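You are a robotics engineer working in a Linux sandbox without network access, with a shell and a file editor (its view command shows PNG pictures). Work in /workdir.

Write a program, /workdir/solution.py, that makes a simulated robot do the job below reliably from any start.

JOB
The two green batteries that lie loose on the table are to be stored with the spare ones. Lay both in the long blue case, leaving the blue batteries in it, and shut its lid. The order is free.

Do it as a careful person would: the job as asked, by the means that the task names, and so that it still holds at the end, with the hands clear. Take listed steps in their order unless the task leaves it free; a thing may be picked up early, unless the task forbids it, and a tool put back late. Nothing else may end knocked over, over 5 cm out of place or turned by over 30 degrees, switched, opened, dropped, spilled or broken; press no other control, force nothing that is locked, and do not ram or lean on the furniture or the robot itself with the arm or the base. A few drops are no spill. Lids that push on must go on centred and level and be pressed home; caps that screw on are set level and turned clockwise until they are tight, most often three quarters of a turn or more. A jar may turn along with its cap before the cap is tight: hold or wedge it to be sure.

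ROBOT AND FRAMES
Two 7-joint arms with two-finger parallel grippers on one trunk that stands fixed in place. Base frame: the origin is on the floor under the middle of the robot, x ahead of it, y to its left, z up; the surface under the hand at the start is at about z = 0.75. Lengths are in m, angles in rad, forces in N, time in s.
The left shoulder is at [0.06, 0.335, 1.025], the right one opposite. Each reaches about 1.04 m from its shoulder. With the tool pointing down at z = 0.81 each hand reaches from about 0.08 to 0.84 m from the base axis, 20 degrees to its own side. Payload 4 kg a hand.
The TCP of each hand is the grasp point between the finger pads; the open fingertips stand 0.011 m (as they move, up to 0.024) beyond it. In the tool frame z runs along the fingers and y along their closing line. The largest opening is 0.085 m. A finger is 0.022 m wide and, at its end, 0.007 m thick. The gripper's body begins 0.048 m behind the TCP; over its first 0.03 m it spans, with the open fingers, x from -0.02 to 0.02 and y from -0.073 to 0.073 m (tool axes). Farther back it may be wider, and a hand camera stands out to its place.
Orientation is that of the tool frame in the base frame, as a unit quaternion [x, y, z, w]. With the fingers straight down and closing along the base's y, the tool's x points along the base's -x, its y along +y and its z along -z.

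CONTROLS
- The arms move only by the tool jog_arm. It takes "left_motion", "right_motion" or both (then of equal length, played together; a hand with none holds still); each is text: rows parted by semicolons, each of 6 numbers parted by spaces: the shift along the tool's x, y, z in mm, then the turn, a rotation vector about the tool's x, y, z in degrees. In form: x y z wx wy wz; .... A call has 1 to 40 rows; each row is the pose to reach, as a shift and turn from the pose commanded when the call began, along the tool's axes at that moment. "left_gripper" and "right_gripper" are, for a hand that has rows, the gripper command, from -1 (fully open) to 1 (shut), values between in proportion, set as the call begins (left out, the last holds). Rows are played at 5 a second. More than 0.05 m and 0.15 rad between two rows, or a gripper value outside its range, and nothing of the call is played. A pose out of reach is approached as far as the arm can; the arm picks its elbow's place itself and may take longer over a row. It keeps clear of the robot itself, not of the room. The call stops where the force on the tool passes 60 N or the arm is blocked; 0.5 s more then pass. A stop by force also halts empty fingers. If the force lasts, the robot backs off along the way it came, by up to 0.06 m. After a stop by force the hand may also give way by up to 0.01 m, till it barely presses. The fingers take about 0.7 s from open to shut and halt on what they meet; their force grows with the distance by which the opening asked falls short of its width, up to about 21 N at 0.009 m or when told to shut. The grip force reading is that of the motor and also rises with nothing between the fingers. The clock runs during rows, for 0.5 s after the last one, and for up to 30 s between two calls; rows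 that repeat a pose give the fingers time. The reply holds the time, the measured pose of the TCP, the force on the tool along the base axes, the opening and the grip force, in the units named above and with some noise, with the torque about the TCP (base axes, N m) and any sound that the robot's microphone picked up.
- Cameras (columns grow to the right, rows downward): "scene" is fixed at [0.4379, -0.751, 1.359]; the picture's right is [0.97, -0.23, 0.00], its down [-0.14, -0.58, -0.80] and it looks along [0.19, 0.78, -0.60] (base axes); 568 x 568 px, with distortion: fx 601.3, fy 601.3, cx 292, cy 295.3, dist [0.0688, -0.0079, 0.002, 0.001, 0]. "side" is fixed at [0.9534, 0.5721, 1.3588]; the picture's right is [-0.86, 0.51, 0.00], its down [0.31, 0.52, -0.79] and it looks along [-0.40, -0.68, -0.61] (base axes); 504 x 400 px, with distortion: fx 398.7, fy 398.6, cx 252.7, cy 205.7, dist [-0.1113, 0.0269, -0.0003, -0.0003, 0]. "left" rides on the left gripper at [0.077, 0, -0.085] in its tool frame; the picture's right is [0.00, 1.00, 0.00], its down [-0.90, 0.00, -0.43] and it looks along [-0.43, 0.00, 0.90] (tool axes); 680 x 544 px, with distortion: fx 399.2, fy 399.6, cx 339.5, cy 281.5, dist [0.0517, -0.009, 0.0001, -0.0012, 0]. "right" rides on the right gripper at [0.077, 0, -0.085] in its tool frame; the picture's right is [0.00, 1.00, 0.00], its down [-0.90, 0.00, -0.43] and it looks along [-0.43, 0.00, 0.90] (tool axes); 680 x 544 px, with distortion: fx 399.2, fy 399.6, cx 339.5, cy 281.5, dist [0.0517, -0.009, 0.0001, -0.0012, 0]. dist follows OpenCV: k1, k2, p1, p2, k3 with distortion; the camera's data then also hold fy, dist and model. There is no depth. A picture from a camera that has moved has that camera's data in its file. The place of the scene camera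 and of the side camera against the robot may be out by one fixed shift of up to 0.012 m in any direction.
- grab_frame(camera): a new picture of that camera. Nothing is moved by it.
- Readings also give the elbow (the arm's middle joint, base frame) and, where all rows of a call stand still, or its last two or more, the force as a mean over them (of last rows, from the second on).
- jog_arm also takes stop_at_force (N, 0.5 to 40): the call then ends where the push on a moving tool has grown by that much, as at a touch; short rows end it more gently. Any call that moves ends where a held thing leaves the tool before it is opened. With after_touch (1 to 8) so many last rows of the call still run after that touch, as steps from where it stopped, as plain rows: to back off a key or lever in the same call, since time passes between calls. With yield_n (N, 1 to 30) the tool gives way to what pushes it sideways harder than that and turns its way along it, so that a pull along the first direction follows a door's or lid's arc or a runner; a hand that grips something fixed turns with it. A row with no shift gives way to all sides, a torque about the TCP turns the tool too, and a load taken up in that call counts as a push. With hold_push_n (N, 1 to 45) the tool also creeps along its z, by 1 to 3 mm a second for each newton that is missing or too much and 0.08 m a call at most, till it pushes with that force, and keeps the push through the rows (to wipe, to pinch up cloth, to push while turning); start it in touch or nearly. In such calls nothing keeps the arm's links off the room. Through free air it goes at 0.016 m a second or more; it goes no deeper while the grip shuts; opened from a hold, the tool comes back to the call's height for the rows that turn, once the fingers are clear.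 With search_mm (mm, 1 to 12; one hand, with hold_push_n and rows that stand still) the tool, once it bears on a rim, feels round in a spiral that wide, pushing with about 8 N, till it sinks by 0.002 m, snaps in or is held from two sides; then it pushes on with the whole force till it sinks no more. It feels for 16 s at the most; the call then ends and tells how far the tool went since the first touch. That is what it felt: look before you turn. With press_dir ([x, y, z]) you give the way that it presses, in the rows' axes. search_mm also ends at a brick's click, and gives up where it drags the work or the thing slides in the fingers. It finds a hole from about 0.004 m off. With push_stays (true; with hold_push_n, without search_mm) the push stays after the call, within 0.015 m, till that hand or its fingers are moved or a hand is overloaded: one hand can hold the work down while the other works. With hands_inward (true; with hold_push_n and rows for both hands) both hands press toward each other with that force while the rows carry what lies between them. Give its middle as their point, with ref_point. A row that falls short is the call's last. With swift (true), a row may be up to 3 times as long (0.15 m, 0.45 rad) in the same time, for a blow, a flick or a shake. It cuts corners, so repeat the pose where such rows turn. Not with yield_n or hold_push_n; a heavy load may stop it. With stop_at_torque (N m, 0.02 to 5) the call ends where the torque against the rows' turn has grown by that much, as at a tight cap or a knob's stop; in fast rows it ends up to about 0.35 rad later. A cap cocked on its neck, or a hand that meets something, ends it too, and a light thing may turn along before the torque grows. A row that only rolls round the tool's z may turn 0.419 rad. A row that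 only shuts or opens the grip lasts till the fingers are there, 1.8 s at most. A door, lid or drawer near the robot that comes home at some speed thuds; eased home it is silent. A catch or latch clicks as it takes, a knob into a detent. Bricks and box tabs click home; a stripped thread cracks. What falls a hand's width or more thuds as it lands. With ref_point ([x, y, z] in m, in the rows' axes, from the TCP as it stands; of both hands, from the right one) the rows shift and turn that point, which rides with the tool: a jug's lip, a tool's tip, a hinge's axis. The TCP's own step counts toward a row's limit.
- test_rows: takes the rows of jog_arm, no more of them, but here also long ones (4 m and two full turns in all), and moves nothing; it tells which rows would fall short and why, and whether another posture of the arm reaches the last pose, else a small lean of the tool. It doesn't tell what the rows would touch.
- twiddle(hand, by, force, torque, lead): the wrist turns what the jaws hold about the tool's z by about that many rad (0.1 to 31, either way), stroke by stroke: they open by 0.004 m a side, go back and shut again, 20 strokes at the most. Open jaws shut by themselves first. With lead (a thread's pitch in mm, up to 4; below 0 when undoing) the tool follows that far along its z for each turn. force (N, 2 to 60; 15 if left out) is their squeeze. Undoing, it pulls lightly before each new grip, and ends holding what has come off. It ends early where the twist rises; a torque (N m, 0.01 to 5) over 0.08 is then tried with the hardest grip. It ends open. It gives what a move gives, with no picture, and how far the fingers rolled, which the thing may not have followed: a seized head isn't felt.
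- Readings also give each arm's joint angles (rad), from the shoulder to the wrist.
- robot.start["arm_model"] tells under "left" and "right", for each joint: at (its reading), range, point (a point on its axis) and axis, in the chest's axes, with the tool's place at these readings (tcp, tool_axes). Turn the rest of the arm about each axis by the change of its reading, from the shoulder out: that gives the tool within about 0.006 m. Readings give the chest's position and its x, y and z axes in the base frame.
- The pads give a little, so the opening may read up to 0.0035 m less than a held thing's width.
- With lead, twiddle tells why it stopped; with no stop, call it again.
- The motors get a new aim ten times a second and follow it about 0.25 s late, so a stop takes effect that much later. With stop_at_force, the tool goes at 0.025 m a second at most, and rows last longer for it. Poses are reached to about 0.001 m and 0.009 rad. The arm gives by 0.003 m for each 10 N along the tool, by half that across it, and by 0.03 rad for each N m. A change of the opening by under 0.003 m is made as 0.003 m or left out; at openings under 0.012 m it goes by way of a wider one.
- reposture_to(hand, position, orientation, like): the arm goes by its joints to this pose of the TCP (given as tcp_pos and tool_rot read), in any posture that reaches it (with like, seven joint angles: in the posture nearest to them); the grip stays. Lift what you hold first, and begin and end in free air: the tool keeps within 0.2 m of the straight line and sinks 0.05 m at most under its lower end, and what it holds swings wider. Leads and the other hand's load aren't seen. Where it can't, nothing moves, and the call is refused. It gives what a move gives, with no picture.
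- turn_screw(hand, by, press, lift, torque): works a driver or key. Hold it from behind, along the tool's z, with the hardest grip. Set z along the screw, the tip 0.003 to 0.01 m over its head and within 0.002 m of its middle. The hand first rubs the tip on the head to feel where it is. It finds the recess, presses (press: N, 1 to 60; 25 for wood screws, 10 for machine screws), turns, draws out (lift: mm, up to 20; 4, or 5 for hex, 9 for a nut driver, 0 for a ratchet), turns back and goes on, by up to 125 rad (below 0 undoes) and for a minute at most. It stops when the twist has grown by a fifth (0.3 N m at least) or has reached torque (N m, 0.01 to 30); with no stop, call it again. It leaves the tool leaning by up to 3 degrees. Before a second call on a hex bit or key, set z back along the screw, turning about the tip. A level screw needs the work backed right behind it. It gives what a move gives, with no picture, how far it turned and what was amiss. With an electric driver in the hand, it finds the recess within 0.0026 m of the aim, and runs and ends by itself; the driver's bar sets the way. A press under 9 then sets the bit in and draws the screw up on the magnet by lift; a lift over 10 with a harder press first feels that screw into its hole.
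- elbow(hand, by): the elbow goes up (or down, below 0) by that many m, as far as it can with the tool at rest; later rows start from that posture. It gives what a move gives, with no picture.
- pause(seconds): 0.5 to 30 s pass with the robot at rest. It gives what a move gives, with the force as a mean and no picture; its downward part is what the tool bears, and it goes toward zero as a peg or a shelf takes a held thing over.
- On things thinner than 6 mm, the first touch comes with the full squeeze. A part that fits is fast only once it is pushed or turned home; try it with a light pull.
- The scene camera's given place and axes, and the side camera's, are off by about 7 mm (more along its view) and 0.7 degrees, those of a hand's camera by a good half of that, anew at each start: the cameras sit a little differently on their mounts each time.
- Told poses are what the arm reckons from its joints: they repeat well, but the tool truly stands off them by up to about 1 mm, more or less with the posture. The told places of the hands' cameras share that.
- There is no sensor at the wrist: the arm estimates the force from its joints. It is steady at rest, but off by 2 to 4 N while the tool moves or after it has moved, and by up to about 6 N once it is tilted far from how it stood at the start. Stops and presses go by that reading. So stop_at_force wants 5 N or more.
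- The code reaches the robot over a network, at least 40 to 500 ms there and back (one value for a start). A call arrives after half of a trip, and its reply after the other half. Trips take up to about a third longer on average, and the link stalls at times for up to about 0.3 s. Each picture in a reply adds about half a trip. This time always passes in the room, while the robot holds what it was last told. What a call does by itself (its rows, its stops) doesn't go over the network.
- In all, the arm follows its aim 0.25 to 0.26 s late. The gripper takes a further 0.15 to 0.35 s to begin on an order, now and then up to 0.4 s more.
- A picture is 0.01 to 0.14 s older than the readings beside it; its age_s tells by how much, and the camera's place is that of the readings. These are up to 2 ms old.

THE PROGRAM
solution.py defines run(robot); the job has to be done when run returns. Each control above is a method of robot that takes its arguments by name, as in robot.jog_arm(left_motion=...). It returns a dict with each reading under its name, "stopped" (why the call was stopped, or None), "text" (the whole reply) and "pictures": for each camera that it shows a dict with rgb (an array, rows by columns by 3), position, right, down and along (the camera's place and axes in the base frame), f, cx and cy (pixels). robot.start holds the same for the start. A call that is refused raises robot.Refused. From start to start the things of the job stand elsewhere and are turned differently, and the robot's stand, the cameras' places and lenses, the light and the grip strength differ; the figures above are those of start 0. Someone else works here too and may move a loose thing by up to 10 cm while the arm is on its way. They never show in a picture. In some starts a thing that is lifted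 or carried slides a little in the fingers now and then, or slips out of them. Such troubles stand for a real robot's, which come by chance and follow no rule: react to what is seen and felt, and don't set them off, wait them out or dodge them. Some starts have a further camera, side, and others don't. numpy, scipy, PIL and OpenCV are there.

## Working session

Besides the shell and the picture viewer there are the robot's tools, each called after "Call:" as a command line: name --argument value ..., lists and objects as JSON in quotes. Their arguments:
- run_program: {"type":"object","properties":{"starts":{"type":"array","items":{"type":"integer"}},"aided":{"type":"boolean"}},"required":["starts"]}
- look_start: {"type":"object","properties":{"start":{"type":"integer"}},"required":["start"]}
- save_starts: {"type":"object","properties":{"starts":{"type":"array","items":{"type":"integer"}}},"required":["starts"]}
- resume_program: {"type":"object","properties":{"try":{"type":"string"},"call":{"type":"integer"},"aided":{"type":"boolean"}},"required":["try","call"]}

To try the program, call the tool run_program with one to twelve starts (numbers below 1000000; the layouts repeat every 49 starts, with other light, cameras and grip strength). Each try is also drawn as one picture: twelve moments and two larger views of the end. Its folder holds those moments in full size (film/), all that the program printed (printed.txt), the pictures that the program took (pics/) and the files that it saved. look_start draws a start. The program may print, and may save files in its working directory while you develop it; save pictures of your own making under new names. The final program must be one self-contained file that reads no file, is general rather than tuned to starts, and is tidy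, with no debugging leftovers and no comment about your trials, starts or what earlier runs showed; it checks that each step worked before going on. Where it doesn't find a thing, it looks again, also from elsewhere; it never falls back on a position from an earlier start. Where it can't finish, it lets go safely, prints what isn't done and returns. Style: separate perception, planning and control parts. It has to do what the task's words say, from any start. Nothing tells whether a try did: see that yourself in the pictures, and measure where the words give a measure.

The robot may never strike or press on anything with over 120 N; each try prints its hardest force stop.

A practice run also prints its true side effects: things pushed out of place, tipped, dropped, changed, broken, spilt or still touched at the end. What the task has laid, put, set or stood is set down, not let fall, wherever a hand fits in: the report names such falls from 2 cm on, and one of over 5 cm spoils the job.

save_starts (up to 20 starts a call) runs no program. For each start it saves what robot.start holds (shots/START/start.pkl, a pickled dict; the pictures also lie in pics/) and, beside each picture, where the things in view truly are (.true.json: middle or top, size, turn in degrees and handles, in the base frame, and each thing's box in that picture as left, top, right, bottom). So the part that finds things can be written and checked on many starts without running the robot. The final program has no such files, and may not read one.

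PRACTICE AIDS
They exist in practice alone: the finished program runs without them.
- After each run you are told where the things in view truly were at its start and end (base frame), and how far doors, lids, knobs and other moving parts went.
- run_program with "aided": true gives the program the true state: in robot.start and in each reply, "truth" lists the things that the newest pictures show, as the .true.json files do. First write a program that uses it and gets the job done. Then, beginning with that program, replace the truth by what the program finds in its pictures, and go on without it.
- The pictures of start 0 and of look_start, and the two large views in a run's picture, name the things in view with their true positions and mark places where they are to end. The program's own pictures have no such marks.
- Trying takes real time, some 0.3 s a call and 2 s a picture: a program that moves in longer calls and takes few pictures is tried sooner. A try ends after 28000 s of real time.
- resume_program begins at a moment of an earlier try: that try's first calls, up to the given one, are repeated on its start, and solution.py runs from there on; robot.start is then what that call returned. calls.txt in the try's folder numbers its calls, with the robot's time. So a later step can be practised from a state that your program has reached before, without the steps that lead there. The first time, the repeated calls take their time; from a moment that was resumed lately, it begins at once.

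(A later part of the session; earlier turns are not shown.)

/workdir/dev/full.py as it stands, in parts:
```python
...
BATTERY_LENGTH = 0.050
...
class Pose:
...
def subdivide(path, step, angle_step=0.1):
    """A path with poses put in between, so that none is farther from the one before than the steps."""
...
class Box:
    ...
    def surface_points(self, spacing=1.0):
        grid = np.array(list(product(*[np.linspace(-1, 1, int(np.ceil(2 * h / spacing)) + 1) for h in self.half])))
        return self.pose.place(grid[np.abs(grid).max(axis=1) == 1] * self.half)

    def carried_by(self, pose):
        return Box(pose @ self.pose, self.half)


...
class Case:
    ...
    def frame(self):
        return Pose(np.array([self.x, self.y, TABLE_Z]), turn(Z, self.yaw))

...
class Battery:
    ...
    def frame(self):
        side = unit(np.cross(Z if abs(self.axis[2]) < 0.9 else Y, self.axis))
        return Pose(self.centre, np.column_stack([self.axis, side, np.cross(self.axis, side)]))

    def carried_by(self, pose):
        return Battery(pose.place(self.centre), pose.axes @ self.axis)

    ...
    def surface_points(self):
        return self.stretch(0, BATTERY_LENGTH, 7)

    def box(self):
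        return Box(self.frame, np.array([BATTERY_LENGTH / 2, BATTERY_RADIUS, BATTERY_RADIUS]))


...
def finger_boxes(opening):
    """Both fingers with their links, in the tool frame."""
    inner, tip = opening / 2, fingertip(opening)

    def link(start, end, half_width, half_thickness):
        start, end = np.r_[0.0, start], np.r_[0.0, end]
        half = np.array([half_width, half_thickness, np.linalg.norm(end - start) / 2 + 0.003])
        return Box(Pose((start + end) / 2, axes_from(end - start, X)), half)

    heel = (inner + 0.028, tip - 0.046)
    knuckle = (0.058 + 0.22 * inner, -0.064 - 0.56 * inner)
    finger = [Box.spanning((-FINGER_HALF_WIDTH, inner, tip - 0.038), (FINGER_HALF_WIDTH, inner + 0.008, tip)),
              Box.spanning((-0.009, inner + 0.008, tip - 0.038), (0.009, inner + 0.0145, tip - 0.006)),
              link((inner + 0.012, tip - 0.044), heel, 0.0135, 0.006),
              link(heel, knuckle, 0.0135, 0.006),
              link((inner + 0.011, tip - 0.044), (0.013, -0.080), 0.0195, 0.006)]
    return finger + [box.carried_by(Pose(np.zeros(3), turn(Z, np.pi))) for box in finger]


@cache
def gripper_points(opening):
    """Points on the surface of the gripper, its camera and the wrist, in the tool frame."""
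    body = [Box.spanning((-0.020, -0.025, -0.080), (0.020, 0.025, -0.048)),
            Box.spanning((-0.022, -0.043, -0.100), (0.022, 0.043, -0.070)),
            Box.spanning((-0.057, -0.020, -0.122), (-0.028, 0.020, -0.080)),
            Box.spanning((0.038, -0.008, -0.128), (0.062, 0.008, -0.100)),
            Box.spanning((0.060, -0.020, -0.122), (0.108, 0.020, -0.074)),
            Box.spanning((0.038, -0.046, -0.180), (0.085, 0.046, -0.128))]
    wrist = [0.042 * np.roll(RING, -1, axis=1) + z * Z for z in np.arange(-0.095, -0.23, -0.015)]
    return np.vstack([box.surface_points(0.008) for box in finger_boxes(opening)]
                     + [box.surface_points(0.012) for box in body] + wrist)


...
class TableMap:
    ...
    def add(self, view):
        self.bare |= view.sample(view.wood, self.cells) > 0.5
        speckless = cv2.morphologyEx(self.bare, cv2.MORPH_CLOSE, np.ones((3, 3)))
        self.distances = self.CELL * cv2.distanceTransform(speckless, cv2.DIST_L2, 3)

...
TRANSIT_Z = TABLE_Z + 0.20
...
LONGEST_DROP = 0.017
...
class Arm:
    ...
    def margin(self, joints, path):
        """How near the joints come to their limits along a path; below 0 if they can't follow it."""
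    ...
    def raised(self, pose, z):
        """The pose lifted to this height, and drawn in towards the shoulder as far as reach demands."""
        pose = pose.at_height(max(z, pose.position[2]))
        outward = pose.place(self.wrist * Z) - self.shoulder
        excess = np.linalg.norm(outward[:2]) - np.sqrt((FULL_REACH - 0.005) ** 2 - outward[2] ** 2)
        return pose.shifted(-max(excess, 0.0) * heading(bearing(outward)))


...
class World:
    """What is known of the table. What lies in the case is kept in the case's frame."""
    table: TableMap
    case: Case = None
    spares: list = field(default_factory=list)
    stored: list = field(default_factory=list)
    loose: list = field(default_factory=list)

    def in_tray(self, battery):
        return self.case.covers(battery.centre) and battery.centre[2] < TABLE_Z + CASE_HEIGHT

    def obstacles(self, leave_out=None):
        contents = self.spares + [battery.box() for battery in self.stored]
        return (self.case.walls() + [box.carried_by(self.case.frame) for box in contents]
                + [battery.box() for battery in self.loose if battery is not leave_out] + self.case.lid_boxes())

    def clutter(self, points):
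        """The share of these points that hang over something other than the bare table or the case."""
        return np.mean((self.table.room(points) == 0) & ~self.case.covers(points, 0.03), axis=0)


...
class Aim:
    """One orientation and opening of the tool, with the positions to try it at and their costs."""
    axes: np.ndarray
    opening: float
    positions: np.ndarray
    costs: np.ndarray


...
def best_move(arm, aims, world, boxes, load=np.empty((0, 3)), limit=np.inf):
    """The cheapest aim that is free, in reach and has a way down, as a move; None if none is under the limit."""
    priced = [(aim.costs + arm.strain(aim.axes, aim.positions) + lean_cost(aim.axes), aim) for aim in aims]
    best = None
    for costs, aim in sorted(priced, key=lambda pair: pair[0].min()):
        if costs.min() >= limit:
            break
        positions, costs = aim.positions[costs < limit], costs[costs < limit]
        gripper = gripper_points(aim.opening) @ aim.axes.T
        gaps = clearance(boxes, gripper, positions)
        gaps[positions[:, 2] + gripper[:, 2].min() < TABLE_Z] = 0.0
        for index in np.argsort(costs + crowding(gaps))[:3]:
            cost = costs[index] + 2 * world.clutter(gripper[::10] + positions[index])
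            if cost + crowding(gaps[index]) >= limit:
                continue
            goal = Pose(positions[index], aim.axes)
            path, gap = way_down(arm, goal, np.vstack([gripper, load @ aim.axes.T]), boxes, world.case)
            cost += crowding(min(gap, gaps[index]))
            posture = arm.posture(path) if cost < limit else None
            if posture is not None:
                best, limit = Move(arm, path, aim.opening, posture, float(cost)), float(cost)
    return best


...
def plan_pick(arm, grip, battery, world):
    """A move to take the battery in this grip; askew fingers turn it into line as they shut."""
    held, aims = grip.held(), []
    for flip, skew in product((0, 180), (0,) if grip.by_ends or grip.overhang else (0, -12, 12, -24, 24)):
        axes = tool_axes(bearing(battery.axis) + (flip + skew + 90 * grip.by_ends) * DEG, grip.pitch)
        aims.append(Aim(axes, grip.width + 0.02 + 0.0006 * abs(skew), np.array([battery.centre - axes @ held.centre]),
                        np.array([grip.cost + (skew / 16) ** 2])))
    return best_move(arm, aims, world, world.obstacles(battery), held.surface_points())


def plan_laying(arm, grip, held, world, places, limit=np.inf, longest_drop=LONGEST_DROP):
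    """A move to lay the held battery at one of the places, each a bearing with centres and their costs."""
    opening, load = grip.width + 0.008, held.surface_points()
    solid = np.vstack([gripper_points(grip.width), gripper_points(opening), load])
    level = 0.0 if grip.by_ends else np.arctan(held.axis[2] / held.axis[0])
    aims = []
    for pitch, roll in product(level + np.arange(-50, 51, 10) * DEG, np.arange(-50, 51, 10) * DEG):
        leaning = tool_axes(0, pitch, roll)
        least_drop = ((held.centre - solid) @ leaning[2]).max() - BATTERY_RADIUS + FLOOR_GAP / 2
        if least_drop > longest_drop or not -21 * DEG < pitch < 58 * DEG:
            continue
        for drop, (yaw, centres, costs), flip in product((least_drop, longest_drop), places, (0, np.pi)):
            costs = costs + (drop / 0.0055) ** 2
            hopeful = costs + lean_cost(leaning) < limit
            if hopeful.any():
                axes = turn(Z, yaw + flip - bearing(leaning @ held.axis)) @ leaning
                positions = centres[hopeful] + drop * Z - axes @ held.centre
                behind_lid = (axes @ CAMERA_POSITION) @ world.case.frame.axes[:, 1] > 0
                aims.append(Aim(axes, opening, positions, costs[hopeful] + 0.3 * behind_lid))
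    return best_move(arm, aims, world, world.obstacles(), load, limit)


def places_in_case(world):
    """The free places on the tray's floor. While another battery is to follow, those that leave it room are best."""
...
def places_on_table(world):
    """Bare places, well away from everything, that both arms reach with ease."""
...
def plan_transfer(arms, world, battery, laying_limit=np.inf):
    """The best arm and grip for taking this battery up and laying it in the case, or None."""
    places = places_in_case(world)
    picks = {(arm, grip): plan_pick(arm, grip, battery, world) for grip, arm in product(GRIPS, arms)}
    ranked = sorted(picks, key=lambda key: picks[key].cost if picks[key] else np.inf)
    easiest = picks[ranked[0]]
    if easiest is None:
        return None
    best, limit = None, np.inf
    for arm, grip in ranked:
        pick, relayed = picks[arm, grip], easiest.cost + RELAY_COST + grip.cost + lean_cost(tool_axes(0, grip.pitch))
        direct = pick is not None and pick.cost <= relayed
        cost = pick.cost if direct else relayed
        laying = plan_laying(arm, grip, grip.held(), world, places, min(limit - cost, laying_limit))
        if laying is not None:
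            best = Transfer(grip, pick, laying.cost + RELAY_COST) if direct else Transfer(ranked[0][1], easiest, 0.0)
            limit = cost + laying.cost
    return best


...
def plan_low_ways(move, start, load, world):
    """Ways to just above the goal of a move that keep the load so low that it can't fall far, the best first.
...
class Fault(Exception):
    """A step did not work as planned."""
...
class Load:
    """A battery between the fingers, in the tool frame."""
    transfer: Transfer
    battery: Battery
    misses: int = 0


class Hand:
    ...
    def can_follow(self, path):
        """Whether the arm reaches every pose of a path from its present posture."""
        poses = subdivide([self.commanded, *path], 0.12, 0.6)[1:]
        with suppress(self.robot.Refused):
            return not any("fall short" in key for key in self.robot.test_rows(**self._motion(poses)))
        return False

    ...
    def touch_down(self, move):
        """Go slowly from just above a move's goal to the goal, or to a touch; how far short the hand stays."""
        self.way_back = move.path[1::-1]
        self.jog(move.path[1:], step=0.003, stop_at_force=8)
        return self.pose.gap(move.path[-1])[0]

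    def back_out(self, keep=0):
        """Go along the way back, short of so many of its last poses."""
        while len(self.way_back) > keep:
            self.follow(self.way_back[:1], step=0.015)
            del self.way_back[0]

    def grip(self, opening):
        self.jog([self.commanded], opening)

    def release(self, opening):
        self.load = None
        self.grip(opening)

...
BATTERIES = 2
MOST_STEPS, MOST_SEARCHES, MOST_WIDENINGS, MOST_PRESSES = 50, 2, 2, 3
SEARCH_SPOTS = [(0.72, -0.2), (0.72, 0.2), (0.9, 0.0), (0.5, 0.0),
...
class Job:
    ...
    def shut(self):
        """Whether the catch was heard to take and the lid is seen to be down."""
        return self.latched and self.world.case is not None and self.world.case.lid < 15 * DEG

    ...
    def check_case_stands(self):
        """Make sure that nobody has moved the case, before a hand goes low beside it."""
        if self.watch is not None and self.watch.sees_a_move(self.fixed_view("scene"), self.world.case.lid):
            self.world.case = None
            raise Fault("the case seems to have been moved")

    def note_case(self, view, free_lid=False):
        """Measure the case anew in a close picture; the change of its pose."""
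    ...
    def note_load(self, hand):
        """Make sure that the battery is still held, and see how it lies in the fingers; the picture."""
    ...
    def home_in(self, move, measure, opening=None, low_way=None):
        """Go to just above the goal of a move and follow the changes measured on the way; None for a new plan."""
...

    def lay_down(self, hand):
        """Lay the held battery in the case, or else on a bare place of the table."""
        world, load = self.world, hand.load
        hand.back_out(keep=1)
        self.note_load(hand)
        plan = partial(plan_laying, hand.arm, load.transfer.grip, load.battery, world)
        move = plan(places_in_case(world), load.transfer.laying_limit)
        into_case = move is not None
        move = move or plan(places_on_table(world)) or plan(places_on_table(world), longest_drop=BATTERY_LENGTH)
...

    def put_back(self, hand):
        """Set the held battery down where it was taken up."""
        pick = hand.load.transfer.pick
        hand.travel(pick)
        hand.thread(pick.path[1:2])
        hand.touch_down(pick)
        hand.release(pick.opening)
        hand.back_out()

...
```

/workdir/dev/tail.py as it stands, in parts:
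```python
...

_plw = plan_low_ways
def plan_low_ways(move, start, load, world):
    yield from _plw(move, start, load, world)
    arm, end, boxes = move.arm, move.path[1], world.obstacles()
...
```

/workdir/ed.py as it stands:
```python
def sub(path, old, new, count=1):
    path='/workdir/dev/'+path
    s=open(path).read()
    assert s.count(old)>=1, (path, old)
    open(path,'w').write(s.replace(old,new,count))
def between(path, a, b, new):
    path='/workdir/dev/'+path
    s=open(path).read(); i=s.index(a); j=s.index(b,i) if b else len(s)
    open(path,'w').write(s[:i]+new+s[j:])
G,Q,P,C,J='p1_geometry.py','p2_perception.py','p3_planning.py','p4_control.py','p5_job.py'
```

```bash
cd /workdir && cat > /tmp/e1.py <<'EOF'
from ed import *
sub(G, '''def gripper_points(opening):
    """Points on the surface of the gripper, its camera and the wrist, in the tool frame."""
''', '''def gripper_points(opening, shut_to=None):
    """Points on the gripper, its camera and the wrist, in the tool frame; if wanted, also on the pads when shut."""
    fingers = finger_boxes(opening) + ([] if shut_to is None else finger_boxes(shut_to)[::5])
''')
sub(G, "[box.surface_points(0.008) for box in finger_boxes(opening)]", "[box.surface_points(0.008) for box in fingers]")
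sub(G, '''    return np.vstack([box.surface_points(0.008) for box in fingers]
                     + [box.surface_points(0.012) for box in body] + wrist)''', '''    return np.vstack([box.surface_points(0.008) for box in fingers] + [box.surface_points(0.012) for box in body]
                     + wrist)''')
sub(G, '''    """Both fingers with their links, in the tool frame."""''', '''    """Both fingers in the tool frame, five boxes each: the pad first, then its back and the links."""''')
sub(P, '''    """One orientation and opening of the tool, with the positions to try it at and their costs."""
    axes: np.ndarray
    opening: float
    positions: np.ndarray
    costs: np.ndarray
''', '''    """One orientation of the tool with its openings, and the positions to try it at with their costs."""
    axes: np.ndarray
    opening: float
    positions: np.ndarray
    costs: np.ndarray
    shut_to: float = None
''')
sub(P, "gripper = gripper_points(aim.opening) @ aim.axes.T", "gripper = gripper_points(aim.opening, aim.shut_to) @ aim.axes.T")
sub(P, "np.array([grip.cost + (skew / 16) ** 2])))", "np.array([grip.cost + (skew / 16) ** 2]), grip.width))")
sub(P, "solid = np.vstack([gripper_points(grip.width), gripper_points(opening), load])", "solid = np.vstack([gripper_points(opening, grip.width), load])")
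sub(P, "costs[hopeful] + 0.3 * behind_lid))", "costs[hopeful] + 0.3 * behind_lid, grip.width))")
sub(P, '''    loose: list = field(default_factory=list)
''', '''    loose: list = field(default_factory=list)
    failed_grips: set = field(default_factory=set)
''')
sub(P, '''    for arm, grip in ranked:
        pick, relayed''', '''    for arm, grip in (key for key in ranked if key not in world.failed_grips):
        pick, relayed''')
sub(C, "    misses: int = 0\n", "    tries: int = 0\n")
sub(J, "MOST_STEPS, MOST_SEARCHES, MOST_WIDENINGS, MOST_PRESSES = 50, 2, 2, 3", "MOST_STEPS, MOST_SEARCHES, MOST_WIDENINGS, MOST_PRESSES = 60, 2, 2, 3\nMOST_LOW_CARRIES, MOST_LAYINGS = 2, 4")
between(J, "    def lay_down(self, hand):", "    def put_back(self, hand):", '''    def choose_laying(self, hand):
        """A move to lay the held battery down, and whether it leads into the case rather than onto the table."""
        world, load = self.world, hand.load
        plan = partial(plan_laying, hand.arm, load.transfer.grip, load.battery, world)
        if load.transfer.laying_limit > 0:
            move = plan(places_in_case(world), load.transfer.laying_limit) if load.tries <= MOST_LAYINGS else None
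            if move is not None:
                return move, True
            world.failed_grips.add((hand.arm, load.transfer.grip))
        return plan(places_on_table(world)) or plan(places_on_table(world), longest_drop=BATTERY_LENGTH), False

    def choose_low_way(self, hand, move):
        """A low way that the arm can follow, if need be by swinging its elbow; None to go over the lid instead."""
        if not self.located or hand.load.tries > MOST_LOW_CARRIES:
            return None
        ways = sorted(plan_low_ways(move, hand.commanded, hand.load.battery.surface_points(), self.world),
                      key=lambda way: hand.arm.margin(hand.joints, subdivide([hand.commanded, *way], 0.05, 0.3)) < 0)
        onward = move.path[::-1] + [hand.arm.raised(move.path[0], TRANSIT_Z)]
        return next((way for way in ways if hand.can_follow(way + onward)), None)

    def lay_down(self, hand):
        """Lay the held battery in the case, or else on a bare place of the table."""
        load = hand.load
        load.tries += 1
        hand.back_out(keep=1)
        self.note_load(hand)
        move, into_case = self.choose_laying(hand)
        if move is None:
            self.put_back(hand)
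            raise Fault("there is no place to lay the battery")

        def measure(move):
            before = load.battery
            view = self.note_load(hand)
            x, y, z = move.path[-1].axes @ (before.centre - load.battery.centre)
            slide = Pose(np.array([x, y, max(z, 0.0)]))
            return slide @ self.note_case(view) if into_case else slide

        low_way = self.choose_low_way(hand, move)
        self.check_case_stands()
        move = self.home_in(move, measure, low_way=low_way)
        if move is None:
            return
        if hand.touch_down(move) > min(0.002 + 0.005 * load.tries, LONGEST_DROP):
            raise Fault("the battery was stopped on its way down")
        hand.release(move.opening)
        if into_case:
            self.inspected = False
        else:
            self.world.loose.insert(0, load.battery.carried_by(move.path[-1]))
        hand.back_out()

''')
EOF
python /tmp/e1.py; python - <<'EOF'
s=open('/workdir/dev/tail.py').read()
s=s[:s.index("\n\n_plw = plan_low_ways")]
open('/workdir/dev/tail.py','w').write(s)
EOF
./build.sh; awk 'length>120' dev/full.py; timeout 570 python t_plan.py "range(98)" high
```

```text
1703 solution.py
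20 OK E28 [r c0.4 t28] [r c2.3 t50] [24 12] y180 d0 low1 0.39m 138d 0.1s | S30 [l c1.5 t30] RELAY[l c0.7 t30] [-125 -179] y177 d1 low1 0.42m 80d 0.2s | E54 [r c1.2 t54] [r c2.5 t50] [ 20 -12] y180 d0 HIGH4 0.3s | push l c0.7 t34
43 OK E54 [l c1.3 t54] [l c0.5 t10] [ 32 -16] y180 d0 HIGH4 0.9s | E15 [l c0.1 t15] [l c1.6 t30] [24 16] y180 d2 low1 0.54m 185d 0.5s | push l c0.0 t0
62 FAIL E39 [l c0.9 t39] [l c1.0 t0] [ 44 -20] y180 d1 HIGH4 0.2s | E39 [r c0.7 t39] RELAY[r c1.1 t10] [-220 -122] y73 d0 low1 0.15m 92d 0.1s | E15 [r c0.1 t15] RELAY[r c1.1 t10] [-220 -122] y73 d0 low1 0.01m 25d 0.1s | E15 [r c0.1 t15] RELAY[r c1.1 t10] [-220 -122] y73 d0 low1 0.01m 25d 0.1s | E15 [r c0.1 t15] RELAY[r c1.1 t10] [-220 -122] y73 d0 low1 0.01m 25d 0.1s | push l c0.0 t0
69 OK S47 [l c3.6 t47] [l c2.5 t47] [4 0] y45 d1 low1 0.50m 134d 0.2s | S39 [r c1.6 t39] [r c1.8 t40] [60  0] y60 d2 HIGH4 0.2s | push l c0.7 t34
{'carries': 227, 'low': 223, 'end': 130, 'relay': 32, 'opened': 21, 'cpu': 45.73593521118164, 'length': np.float64(77.18842947582708), 'turn': np.float64(477.9767927091505)}
```

```bash
cd /workdir && ls && wc -l dev/*.py && cat dev/p3_planning.py
```

```text
ana.py
ana2.py
ana3.py
ana_common.py
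build.sh
cal.py
cal2.py
calX.pkl
calX2.pkl
chk.sh
cls.py
col.py
dev
dev_v1
dev_v2
ed.py
endsheet.py
g1.py
inj.sh
mont.py
ortho.py
pics
runs
sheet.py
shots
solution.py
start0
summ.py
t_brute.py
t_close.py
t_cls.py
t_fp.py
t_mask.py
t_moved.py
t_pair.py
t_plan.py
t_push.py
t_shape.py
t_start.py
t_vis.py
t_way.py
z.py
    42 dev/e1.py
  1613 dev/full.py
    52 dev/inject.py
    69 dev/lib0.py
   266 dev/p1_geometry.py
   377 dev/p2_perception.py
   458 dev/p3_planning.py
   155 dev/p4_control.py
   357 dev/p5_job.py
   539 dev/perc.py
   907 dev/plan.py
  1433 dev/solution_v1.py
    90 dev/tail.py
  6358 total


# ======================================================================================
# Planning
# ======================================================================================

EASY_REACH, FULL_REACH = 0.66, 0.729    # from the shoulder to the wrist
HOVER_Z = TABLE_Z + 0.15                # a hand at this height passes over the open lid
TRANSIT_Z = TABLE_Z + 0.20
RIM_LIFT = 0.028                        # takes the fingertips and a battery above the tray's rim
CARRY_LIFT, CARRY_GAP = 0.032, 0.007
AMPLE_GAP, LEAST_GAP = 0.012, 0.0015
FLOOR_GAP = 0.0012
LONGEST_DROP = 0.017
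PUSH_RADIUS = 0.061                     # how far from the hinge the lid is pushed
LID_WIDE = 93 * DEG
RELAY_COST = 3.0                        # of setting a battery down on the way and taking it anew
EASY_LAYING_COST = 2.6


class Arm:
    """The kinematics of one arm, from the model that the robot gives."""

    def __init__(self, start, name):
        model = start["arm_model"][name]
        chest = Pose(np.array(start["chest position"]), np.array(start["chest axes"]).T)
        self.name = name
        self.rest = np.array(model["at"])
        self.low, self.high = np.array(model["range"]).T
        self.pivots = chest.place(model["point"])
        self.axes = [unit(chest.axes @ axis) for axis in model["axis"]]
        self.tool = chest @ Pose(np.array(model["tcp"]), Rotation.from_matrix(model["tool_axes"]).as_matrix().T)
        self.shoulder = self.pivots[0] + self.axes[0] * ((self.pivots[1] - self.pivots[0]) @ self.axes[0])
        self.wrist = self.tool.local(self.pivots[5])[2]

    def forward(self, joints):
        """The tool's pose, and each joint's pivot and axis."""
        link, pivots, axes = Pose(np.zeros(3)), [], []
        for pivot, axis, angle in zip(self.pivots, self.axes, joints - self.rest):
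            pivots.append(link.place(pivot))
            axes.append(link.axes @ axis)
            turned = link.axes @ turn(axis, angle)
            link = Pose(pivots[-1] - turned @ pivot, turned)
        return link @ self.tool, np.array(pivots), np.array(axes)

    def solve(self, pose, seed):
        """Joints near the seed that reach the pose with the upper arm rolled as in the seed, or None."""
        joints = np.array(seed, float)
        for _ in range(40):
            tool, pivots, axes = self.forward(joints)
            miss = np.r_[pose.position - tool.position, 0.3 * rotation_vector(pose.axes @ tool.axes.T)]
            if np.linalg.norm(miss) < 0.0005:
                return (joints + np.pi) % (2 * np.pi) - np.pi
            rates = np.column_stack([np.cross(axes, tool.position - pivots), 0.3 * axes, 0.02 * np.eye(7)[2]])
            wanted = np.r_[miss, 0.02 * (seed[2] - joints[2])]
            step = np.linalg.solve(rates @ rates.T + 1e-4 * np.eye(7), rates @ wanted)
            joints += step * min(1.0, 0.4 / np.abs(step).max())
            joints[3] = max(joints[3], 0.1)
        return None

    def margin(self, joints, path):
        """How near the joints come to their limits along a path; below 0 if they can't follow it."""
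        least = np.inf
        for pose in path:
            reached = self.solve(pose, joints)
            if reached is None or np.abs(reached - joints).max() > np.pi:
                return -1.0
            joints = reached
            least = min(least, np.minimum(joints - self.low, self.high - joints).min())
        return least

    def posture(self, path):
        """Joints with the elbow high for the first pose, from which the arm can follow the path, or None."""
        for upper_arm, last in product((0.0, -0.4, 0.4, -0.8, 0.8), (-1.6, 1.6)):
            joints = self.solve(path[0], (bearing(path[0].position - self.shoulder), 0.8, upper_arm, 1.2, 0, 1, last))
            if joints is not None and self.margin(joints, path) > 0.2:
                return joints
        return None

    def reach(self, axes, positions):
        return np.linalg.norm(positions + self.wrist * axes[:, 2] - self.shoulder, axis=-1)

    def strain(self, axes, positions):
        """The cost of stretching the arm to these positions of the tool."""
        reach = self.reach(axes, positions)
        return np.where(reach < FULL_REACH, 1.5 * ramp(reach, EASY_REACH, FULL_REACH) ** 2, np.inf)

    def standing(self, position, yaw):
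        """The tool at this position, as near to upright as reach allows; None if it would have to lean far."""
        sideways = np.cross(heading(bearing(position - self.shoulder)), Z)
        poses = (Pose(position, turn(sideways, lean * DEG) @ tool_axes(yaw)) for lean in (0, 8, 16, 24, 32))
        return next((pose for pose in poses if self.reach(pose.axes, position) < FULL_REACH - 0.015), None)

    def raised(self, pose, z):
        """The pose lifted to this height, and drawn in towards the shoulder as far as reach demands."""
        pose = pose.at_height(max(z, pose.position[2]))
        outward = pose.place(self.wrist * Z) - self.shoulder
        excess = np.linalg.norm(outward[:2]) - np.sqrt((FULL_REACH - 0.005) ** 2 - outward[2] ** 2)
        return pose.shifted(-max(excess, 0.0) * heading(bearing(outward)))


@dataclass
class World:
    """What is known of the table. What lies in the case is kept in the case's frame."""
    table: TableMap
    case: Case = None
    spares: list = field(default_factory=list)
    stored: list = field(default_factory=list)
    loose: list = field(default_factory=list)
    failed_grips: set = field(default_factory=set)

    def in_tray(self, battery):
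        return self.case.covers(battery.centre) and battery.centre[2] < TABLE_Z + CASE_HEIGHT

    def obstacles(self, leave_out=None):
        contents = self.spares + [battery.box() for battery in self.stored]
        return (self.case.walls() + [box.carried_by(self.case.frame) for box in contents]
                + [battery.box() for battery in self.loose if battery is not leave_out] + self.case.lid_boxes())

    def clutter(self, points):
        """The share of these points that hang over something other than the bare table or the case."""
        return np.mean((self.table.room(points) == 0) & ~self.case.covers(points, 0.03), axis=0)


@dataclass
class Aim:
    """One orientation of the tool with its openings, and the positions to try it at with their costs."""
    axes: np.ndarray
    opening: float
    positions: np.ndarray
    costs: np.ndarray
    shut_to: float = None


@dataclass
class Move:
    """A way down for one arm, from a hover through a pose just above the goal to the goal."""
    arm: Arm
    path: list
    opening: float
    posture: np.ndarray
    cost: float

    def carried_by(self, change, tolerance):
        """The move following a small change of its target's pose; None if the change calls for a new plan."""
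        path = [change @ pose for pose in self.path]
        distance, angle = path[-1].gap(self.path[-1])
        in_reach = all(self.arm.reach(pose.axes, pose.position) < FULL_REACH + 0.003 for pose in path)
        return replace(self, path=path) if in_reach and distance + 0.03 * angle < tolerance else None


def tool_axes(yaw, pitch=0.0, roll=0.0):
    """Fingers down and the camera's side towards the yaw; pitch raises that side, roll leans sideways."""
    return turn(Z, yaw) @ turn(X, roll) @ turn(Y, -pitch) @ np.diag([1.0, -1.0, -1.0])


def yaw_of(axes):
    """The bearing of the camera's side, once the tool is set upright by the shortest way."""
    x, _, z = axes.T
    return bearing(x + z * x[2] / (1 - z[2]))


def lean_cost(axes):
    """Upright is best, and a lowered camera is worse than a raised one."""
    return 3 * (1 + axes[2, 2]) + 3 * min(axes[2, 0], 0.0) ** 2


def crowding(gaps):
    return np.where(gaps < LEAST_GAP, np.inf, 3 * (1 - gaps / AMPLE_GAP) ** 2)


def clearance(boxes, points, shifts):
    """For each shift of the points, their least distance from the boxes, up to an ample gap."""
    gaps = np.full(len(shifts), AMPLE_GAP)
    for box in boxes:
        alive = gaps >= LEAST_GAP
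        if not alive.any():
            break
        local, moves, reach = box.pose.local(points), shifts[alive] @ box.pose.axes, box.half + AMPLE_GAP
        near = np.all((local + moves.max(axis=0) > -reach) & (local + moves.min(axis=0) < reach), axis=1)
        if near.any():
            gaps[alive] = np.minimum(gaps[alive], box.distance(points[near] + shifts[alive, None]).min(axis=1))
    return gaps


def way_down(arm, goal, points, boxes, case):
    """The freest of several paths from a hover to the goal, and its least gap."""
    above = goal.shifted(RIM_LIFT * Z)
    lean = -(HOVER_Z - above.position[2]) * goal.axes[:, 2] * (1, 1, 0)
    along, back = case.frame.axes[:, 0], case.frame.axes[:, 1]
    best, widest = None, -np.inf
    for offset in (lean, lean - 0.03 * back, 0 * lean, lean + 0.03 * back, lean + 0.05 * along, lean - 0.05 * along):
        hover = arm.raised(above.shifted(offset), HOVER_Z)
        gap = clearance(boxes, points, np.linspace(above.position, hover.position, 12)).min()
        if gap > widest + 0.001:
            best, widest = [hover, above, goal], gap
    return best, widest


def best_move(arm, aims, world, boxes, load=np.empty((0, 3)), limit=np.inf):
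    """The cheapest aim that is free, in reach and has a way down, as a move; None if none is under the limit."""
    priced = [(aim.costs + arm.strain(aim.axes, aim.positions) + lean_cost(aim.axes), aim) for aim in aims]
    best = None
    for costs, aim in sorted(priced, key=lambda pair: pair[0].min()):
        if costs.min() >= limit:
            break
        positions, costs = aim.positions[costs < limit], costs[costs < limit]
        gripper = gripper_points(aim.opening, aim.shut_to) @ aim.axes.T
        gaps = clearance(boxes, gripper, positions)
        gaps[positions[:, 2] + gripper[:, 2].min() < TABLE_Z] = 0.0
        for index in np.argsort(costs + crowding(gaps))[:3]:
            cost = costs[index] + 2 * world.clutter(gripper[::10] + positions[index])
            if cost + crowding(gaps[index]) >= limit:
                continue
            goal = Pose(positions[index], aim.axes)
            path, gap = way_down(arm, goal, np.vstack([gripper, load @ aim.axes.T]), boxes, world.case)
            cost += crowding(min(gap, gaps[index]))
            posture = arm.posture(path) if cost < limit else None
            if posture is not None:
                best, limit = Move(arm, path, aim.opening, posture, float(cost)), float(cost)
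    return best


def plan_view(arms, target, height=HOVER_Z, case=None):
    """A move to where a hand's camera looks down on the target, from in front of the lid if a case is given."""
    options = []
    for yaw, pitch, roll in product(np.arange(12) * 30, (-10, 10, 25, 40), (0, -18, 18, -36, 36)):
        axes = tool_axes(yaw * DEG, pitch * DEG, roll * DEG)
        sight, mount = axes @ CAMERA_AXES[:, 2], axes @ CAMERA_POSITION
        camera = target + sight * (height + mount[2] - target[2]) / sight[2]
        cost = 5 * (1 + sight[2]) + 0.3 * lean_cost(axes)
        if case is not None:
            cost += 4 * ramp(case.lid_frame.local(camera)[2], -0.04, 0.0)
        options += [(cost + arm.strain(axes, camera - mount) + np.linalg.norm(camera - mount - arm.shoulder),
                     arm, Pose(camera - mount, axes)) for arm in arms]
    for cost, arm, pose in sorted(options, key=lambda option: option[0]):
        posture = arm.posture([pose]) if np.isfinite(cost) else None
        if posture is not None:
            return Move(arm, [pose], FULL_OPENING, posture, cost)
    return None


def plan_parking(arm):
    pose = Pose(arm.shoulder + (0.26, np.copysign(0.13, arm.shoulder[1]), 0.03), tool_axes(0.0))
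    return Move(arm, [pose], FULL_OPENING, arm.posture([pose]), 0.0)


@dataclass(frozen=True)
class Grip:
    """A battery is taken by its sides or its ends, upright or pitched, and at or short of its middle."""
    pitch: float
    cost: float
    by_ends: bool = False
    overhang: float = 0.0

    @property
    def width(self):
        return BATTERY_LENGTH if self.by_ends else 2 * BATTERY_RADIUS

    def held(self):
        """The battery in the tool frame, as deep between the pads as the table allows."""
        axes, tip = tool_axes(0, self.pitch), fingertip(self.width)
        level, up = axes[0], axes[2]
        lowest = np.array([-np.copysign(FINGER_HALF_WIDTH, self.pitch), 0, tip])
        line = lowest + (BATTERY_RADIUS - FLOOR_GAP) * up + np.linspace(-0.025, 0.025, 201)[:, None] * level
        on_pad = (np.abs(line[:, 0]) <= FINGER_HALF_WIDTH) & (line[:, 2] <= tip)
        return Battery(line[on_pad].mean(axis=0) + self.overhang * level, Y if self.by_ends else level)


# The ends are preferred: they can slide twice as far as the round sides before they leave the pads.
GRIPS = ([Grip(pitch * DEG, 0.0, by_ends=True) for pitch in (0, -10, 15, 28, 39, 47, 54)]
         + [Grip(pitch * DEG, 0.4) for pitch in (0, -10, 10, 20, 30, 39, 47, 54)]
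         + [Grip(pitch * DEG, 1.2, overhang=0.013) for pitch in (0, 15, 30, 45)]
         + [Grip(0.0, 4.0, by_ends=True, overhang=0.007)])


def plan_pick(arm, grip, battery, world):
    """A move to take the battery in this grip; askew fingers turn it into line as they shut."""
    held, aims = grip.held(), []
    for flip, skew in product((0, 180), (0,) if grip.by_ends or grip.overhang else (0, -12, 12, -24, 24)):
        axes = tool_axes(bearing(battery.axis) + (flip + skew + 90 * grip.by_ends) * DEG, grip.pitch)
        aims.append(Aim(axes, grip.width + 0.02 + 0.0006 * abs(skew), np.array([battery.centre - axes @ held.centre]),
                        np.array([grip.cost + (skew / 16) ** 2]), grip.width))
    return best_move(arm, aims, world, world.obstacles(battery), held.surface_points())


def plan_laying(arm, grip, held, world, places, limit=np.inf, longest_drop=LONGEST_DROP):
    """A move to lay the held battery at one of the places, each a bearing with centres and their costs."""
    opening, load = grip.width + 0.008, held.surface_points()
    solid = np.vstack([gripper_points(opening, grip.width), load])
    level = 0.0 if grip.by_ends else np.arctan(held.axis[2] / held.axis[0])
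    aims = []
    for pitch, roll in product(level + np.arange(-50, 51, 10) * DEG, np.arange(-50, 51, 10) * DEG):
        leaning = tool_axes(0, pitch, roll)
        least_drop = ((held.centre - solid) @ leaning[2]).max() - BATTERY_RADIUS + FLOOR_GAP / 2
        if least_drop > longest_drop or not -21 * DEG < pitch < 58 * DEG:
            continue
        for drop, (yaw, centres, costs), flip in product((least_drop, longest_drop), places, (0, np.pi)):
            costs = costs + (drop / 0.0055) ** 2
            hopeful = costs + lean_cost(leaning) < limit
            if hopeful.any():
                axes = turn(Z, yaw + flip - bearing(leaning @ held.axis)) @ leaning
                positions = centres[hopeful] + drop * Z - axes @ held.centre
                behind_lid = (axes @ CAMERA_POSITION) @ world.case.frame.axes[:, 1] > 0
                aims.append(Aim(axes, opening, positions, costs[hopeful] + 0.3 * behind_lid, grip.width))
    return best_move(arm, aims, world, world.obstacles(), load, limit)


def places_in_case(world):
    """The free places on the tray's floor. While another battery is to follow, those that leave it room are best."""
    local = np.array(list(product(np.arange(-0.088, 0.089, 0.004), np.arange(-0.02, 0.021, 0.004),
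                                  [CASE_WALL + BATTERY_RADIUS])))
    centres, boxes, places = world.case.frame.place(local), world.obstacles(), []
    stations = np.arange(CASE_WALL - CASE_HALF_LENGTH, CASE_HALF_LENGTH - CASE_WALL, 0.002)
    for box in world.spares:
        stations = stations[np.abs(stations - box.pose.position[0]) > box.half[0]]
    for angle in np.arange(12) * 15 * DEG:
        lying = Battery(np.zeros(3), heading(world.case.yaw + angle)).surface_points()
        costs = 0.5 * crowding(clearance(boxes, lying, centres))
        if not world.stored:
            half_length, half_width, _ = (lying @ world.case.frame.axes).max(axis=0)
            length_left = 0.002 * np.max([np.sum(side * (stations - local[:, :1]) > half_length, axis=1)
                                          for side in (1, -1)], axis=0)
            width_left = CASE_HALF_WIDTH - CASE_WALL - half_width + np.abs(local[:, 1])
            costs += 4 * np.minimum(ramp(length_left, 0.085, 0.04), ramp(width_left, 0.046, 0.024)) ** 2
        free = np.isfinite(costs)
        if free.any():
            places.append((world.case.yaw + angle, centres[free], costs[free]))
    return places


def places_on_table(world):
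    """Bare places, well away from everything, that both arms reach with ease."""
    centres = np.array(list(product(np.arange(0.45, 0.78, 0.03), np.arange(-0.3, 0.31, 0.03),
                                    [TABLE_Z + BATTERY_RADIUS])))
    room = np.min([world.table.room(centres), *[box.distance(centres) for box in world.obstacles()]], axis=0)
    costs = 6 * ramp(room, 0.13, 0.05) + 30 * np.sum((centres[:, :2] - (0.58, 0.0)) ** 2, axis=1)
    chosen = [index for index in np.argsort(costs) if room[index] > 0.05][:30]
    return [(yaw, centres[chosen], costs[chosen]) for yaw in np.array([-30, 0, 30]) * DEG] if chosen else []


@dataclass
class Transfer:
    """How a battery is taken up, and the cost of laying it in the case beyond which it is better taken anew."""
    grip: Grip
    pick: Move
    laying_limit: float


def plan_transfer(arms, world, battery, laying_limit=np.inf):
    """The best arm and grip for taking this battery up and laying it in the case, or None."""
    places = places_in_case(world)
    picks = {(arm, grip): plan_pick(arm, grip, battery, world) for grip, arm in product(GRIPS, arms)}
    ranked = sorted(picks, key=lambda key: picks[key].cost if picks[key] else np.inf)
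    easiest = picks[ranked[0]]
    if easiest is None:
        return None
    best, limit = None, np.inf
    for arm, grip in (key for key in ranked if key not in world.failed_grips):
        pick, relayed = picks[arm, grip], easiest.cost + RELAY_COST + grip.cost + lean_cost(tool_axes(0, grip.pitch))
        direct = pick is not None and pick.cost <= relayed
        cost = pick.cost if direct else relayed
        laying = plan_laying(arm, grip, grip.held(), world, places, min(limit - cost, laying_limit))
        if laying is not None:
            best = Transfer(grip, pick, laying.cost + RELAY_COST) if direct else Transfer(ranked[0][1], easiest, 0.0)
            limit = cost + laying.cost
    return best


def runs_free(arm, poses, points, boxes):
    """Whether the points keep clear of the boxes and the table, all the more the farther from the way's ends."""
    if any(arm.reach(pose.axes, pose.position) > FULL_REACH + 0.003 for pose in poses):
        return False
    cloud = np.array([pose.place(points) for pose in poses])
    cloud = cloud[:, cloud[..., 2].min(axis=0) < TABLE_Z + CASE_HEIGHT + LID_WIDTH + 2 * AMPLE_GAP]
    gaps = np.min([cloud[..., 2] - TABLE_Z] + [box.distance(cloud) for box in boxes], axis=(0, 2))
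    travel = np.linalg.norm(cloud - cloud[[0, -1], None], axis=-1).mean(axis=-1)
    return np.all(gaps > np.minimum((0.8 * gaps[[0, -1], None] + 0.1 * travel).min(axis=0), CARRY_GAP))


def detours(spots, start, end, world):
    """Index pairs of spots whose line passes the lid; those of short, roomy ways from start to end come first."""
    def price(firsts, lasts):
        return np.linalg.norm(lasts - firsts, axis=-1) + 0.3 * world.clutter(np.linspace(firsts, lasts, 12))

    gaps = world.case.lid_boxes()[0].distance(np.linspace(spots[:, None], spots, 16)).min(axis=0)
    costs = (price(start, spots)[:, None] + 0.9 * price(spots[:, None], spots) + price(spots, end)
             + 0.5 * ramp(gaps, 0.07, 0.03))
    return np.argwhere(gaps > 0.03)[np.argsort(costs[gaps > 0.03])].tolist()


def plan_low_ways(move, start, load, world):
    """Ways to just above the goal of a move that keep the load so low that it can't fall far, the best first.

    Each leads by two bare spots, between which the tool stands up and turns either way round."""
    arm, end, boxes = move.arm, move.path[1], world.obstacles()
    points = np.vstack([gripper_points(move.opening), load])
    spots = np.array(list(product(np.arange(0.36, 0.97, 0.04), np.arange(-0.48, 0.49, 0.04),
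                                  [TABLE_Z + CARRY_LIFT + points[:, 2].max()])))
    spots = np.array([spot for spot in spots[world.table.room(spots) > 0.03] if arm.standing(spot, 0.0)])
    pairs = detours(spots.reshape(-1, 3), start.position, end.position, world)

    def roughly_free(way):
        return runs_free(arm, subdivide(way, 0.03, 0.3), points[::6], boxes)

    def first_way(yaws):
        leaves = cache(lambda index: roughly_free([start, arm.standing(spots[index], yaws[0])]))
        arrives = cache(lambda index: roughly_free([arm.standing(spots[index], yaws[-1]), end]))
        ways = ([start, *map(arm.standing, np.linspace(spots[a], spots[b], 3), yaws), end]
                for a, b in pairs if leaves(a) and arrives(b))
        return next((way[1:] for way in islice(ways, 100)
                     if roughly_free(way) and runs_free(arm, subdivide(way, 0.008), points, boxes)), None)

    first = yaw_of(start.axes)
    short = (yaw_of(end.axes) - first + np.pi) % (2 * np.pi) - np.pi
    swings = (short, short - np.copysign(2 * np.pi, short))
    return filter(None, (first_way(first + swing * np.array(shares))
                         for shares in ((0, 0.5, 1), (0.25, 0.5, 0.75)) for swing in swings))


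def side_to_push(angle):
    return 1 if angle < LID_UPRIGHT else -1


def touching_lid(case, angle, side, axes, station):
    """Where shut fingers touch the lid at this angle, on its outside (1) or inside (-1), this far along it."""
    lid = replace(case, lid=angle).lid_frame
    lowest = fingertip(0) * Z - FINGER_HALF_WIDTH * np.sign(axes[2, 0].round(3)) * X
    position = lid.place((station, -PUSH_RADIUS, 0)) - axes @ lowest
    points, depths = lid.local(gripper_points(0) @ axes.T + position), []
    for box in (LID_PLATE, LID_TAB):
        offsets = box.pose.local(points)
        over = np.all(np.abs(offsets[:, :2]) < box.half[:2] + 0.002, axis=1)
        depths += list(box.half[2] - side * offsets[over, 2])
    return Pose(position + side * max(depths) * lid.axes[:, 2], axes)


def plan_push(arms, world, angle):
    """A move that brings shut fingers next to the lid, from where they can push it to this angle, or None."""
    case, stations, best = world.case, np.arange(-0.08, 0.081, 0.02), None
    side = side_to_push(angle)
    for arm in arms:
        aims = []
        for yaw, pitch in product(np.arange(12) * 30 * DEG, np.array([0, 12, 24, 34, 43, 52]) * DEG):
            axes = tool_axes(case.yaw + yaw, pitch)
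            first, last = (touching_lid(case, lid, side, axes, 0.0).position + np.outer(stations, case.frame.axes[:, 0])
                           for lid in (case.lid, angle))
            costs = arm.strain(axes, last) + (stations / 0.07) ** 2 + 0.15 * (1 + np.sin(yaw))
            aims.append(Aim(axes, 0.0, first + 0.014 * side * case.lid_frame.axes[:, 2], costs))
        best = best_move(arm, aims, world, world.obstacles(), limit=best.cost if best else np.inf) or best
    return best


def lid_arc(case, start, angle):
    """The poses by which the fingers, from their start next to the lid, push it to this angle."""
    station = case.frame.local(start.place(fingertip(0) * Z))[0]
    return [touching_lid(case, lid, side_to_push(angle), start.axes, station)
            for lid in np.linspace(case.lid, angle, int(abs(case.lid - angle) / (6 * DEG)) + 2)]
```

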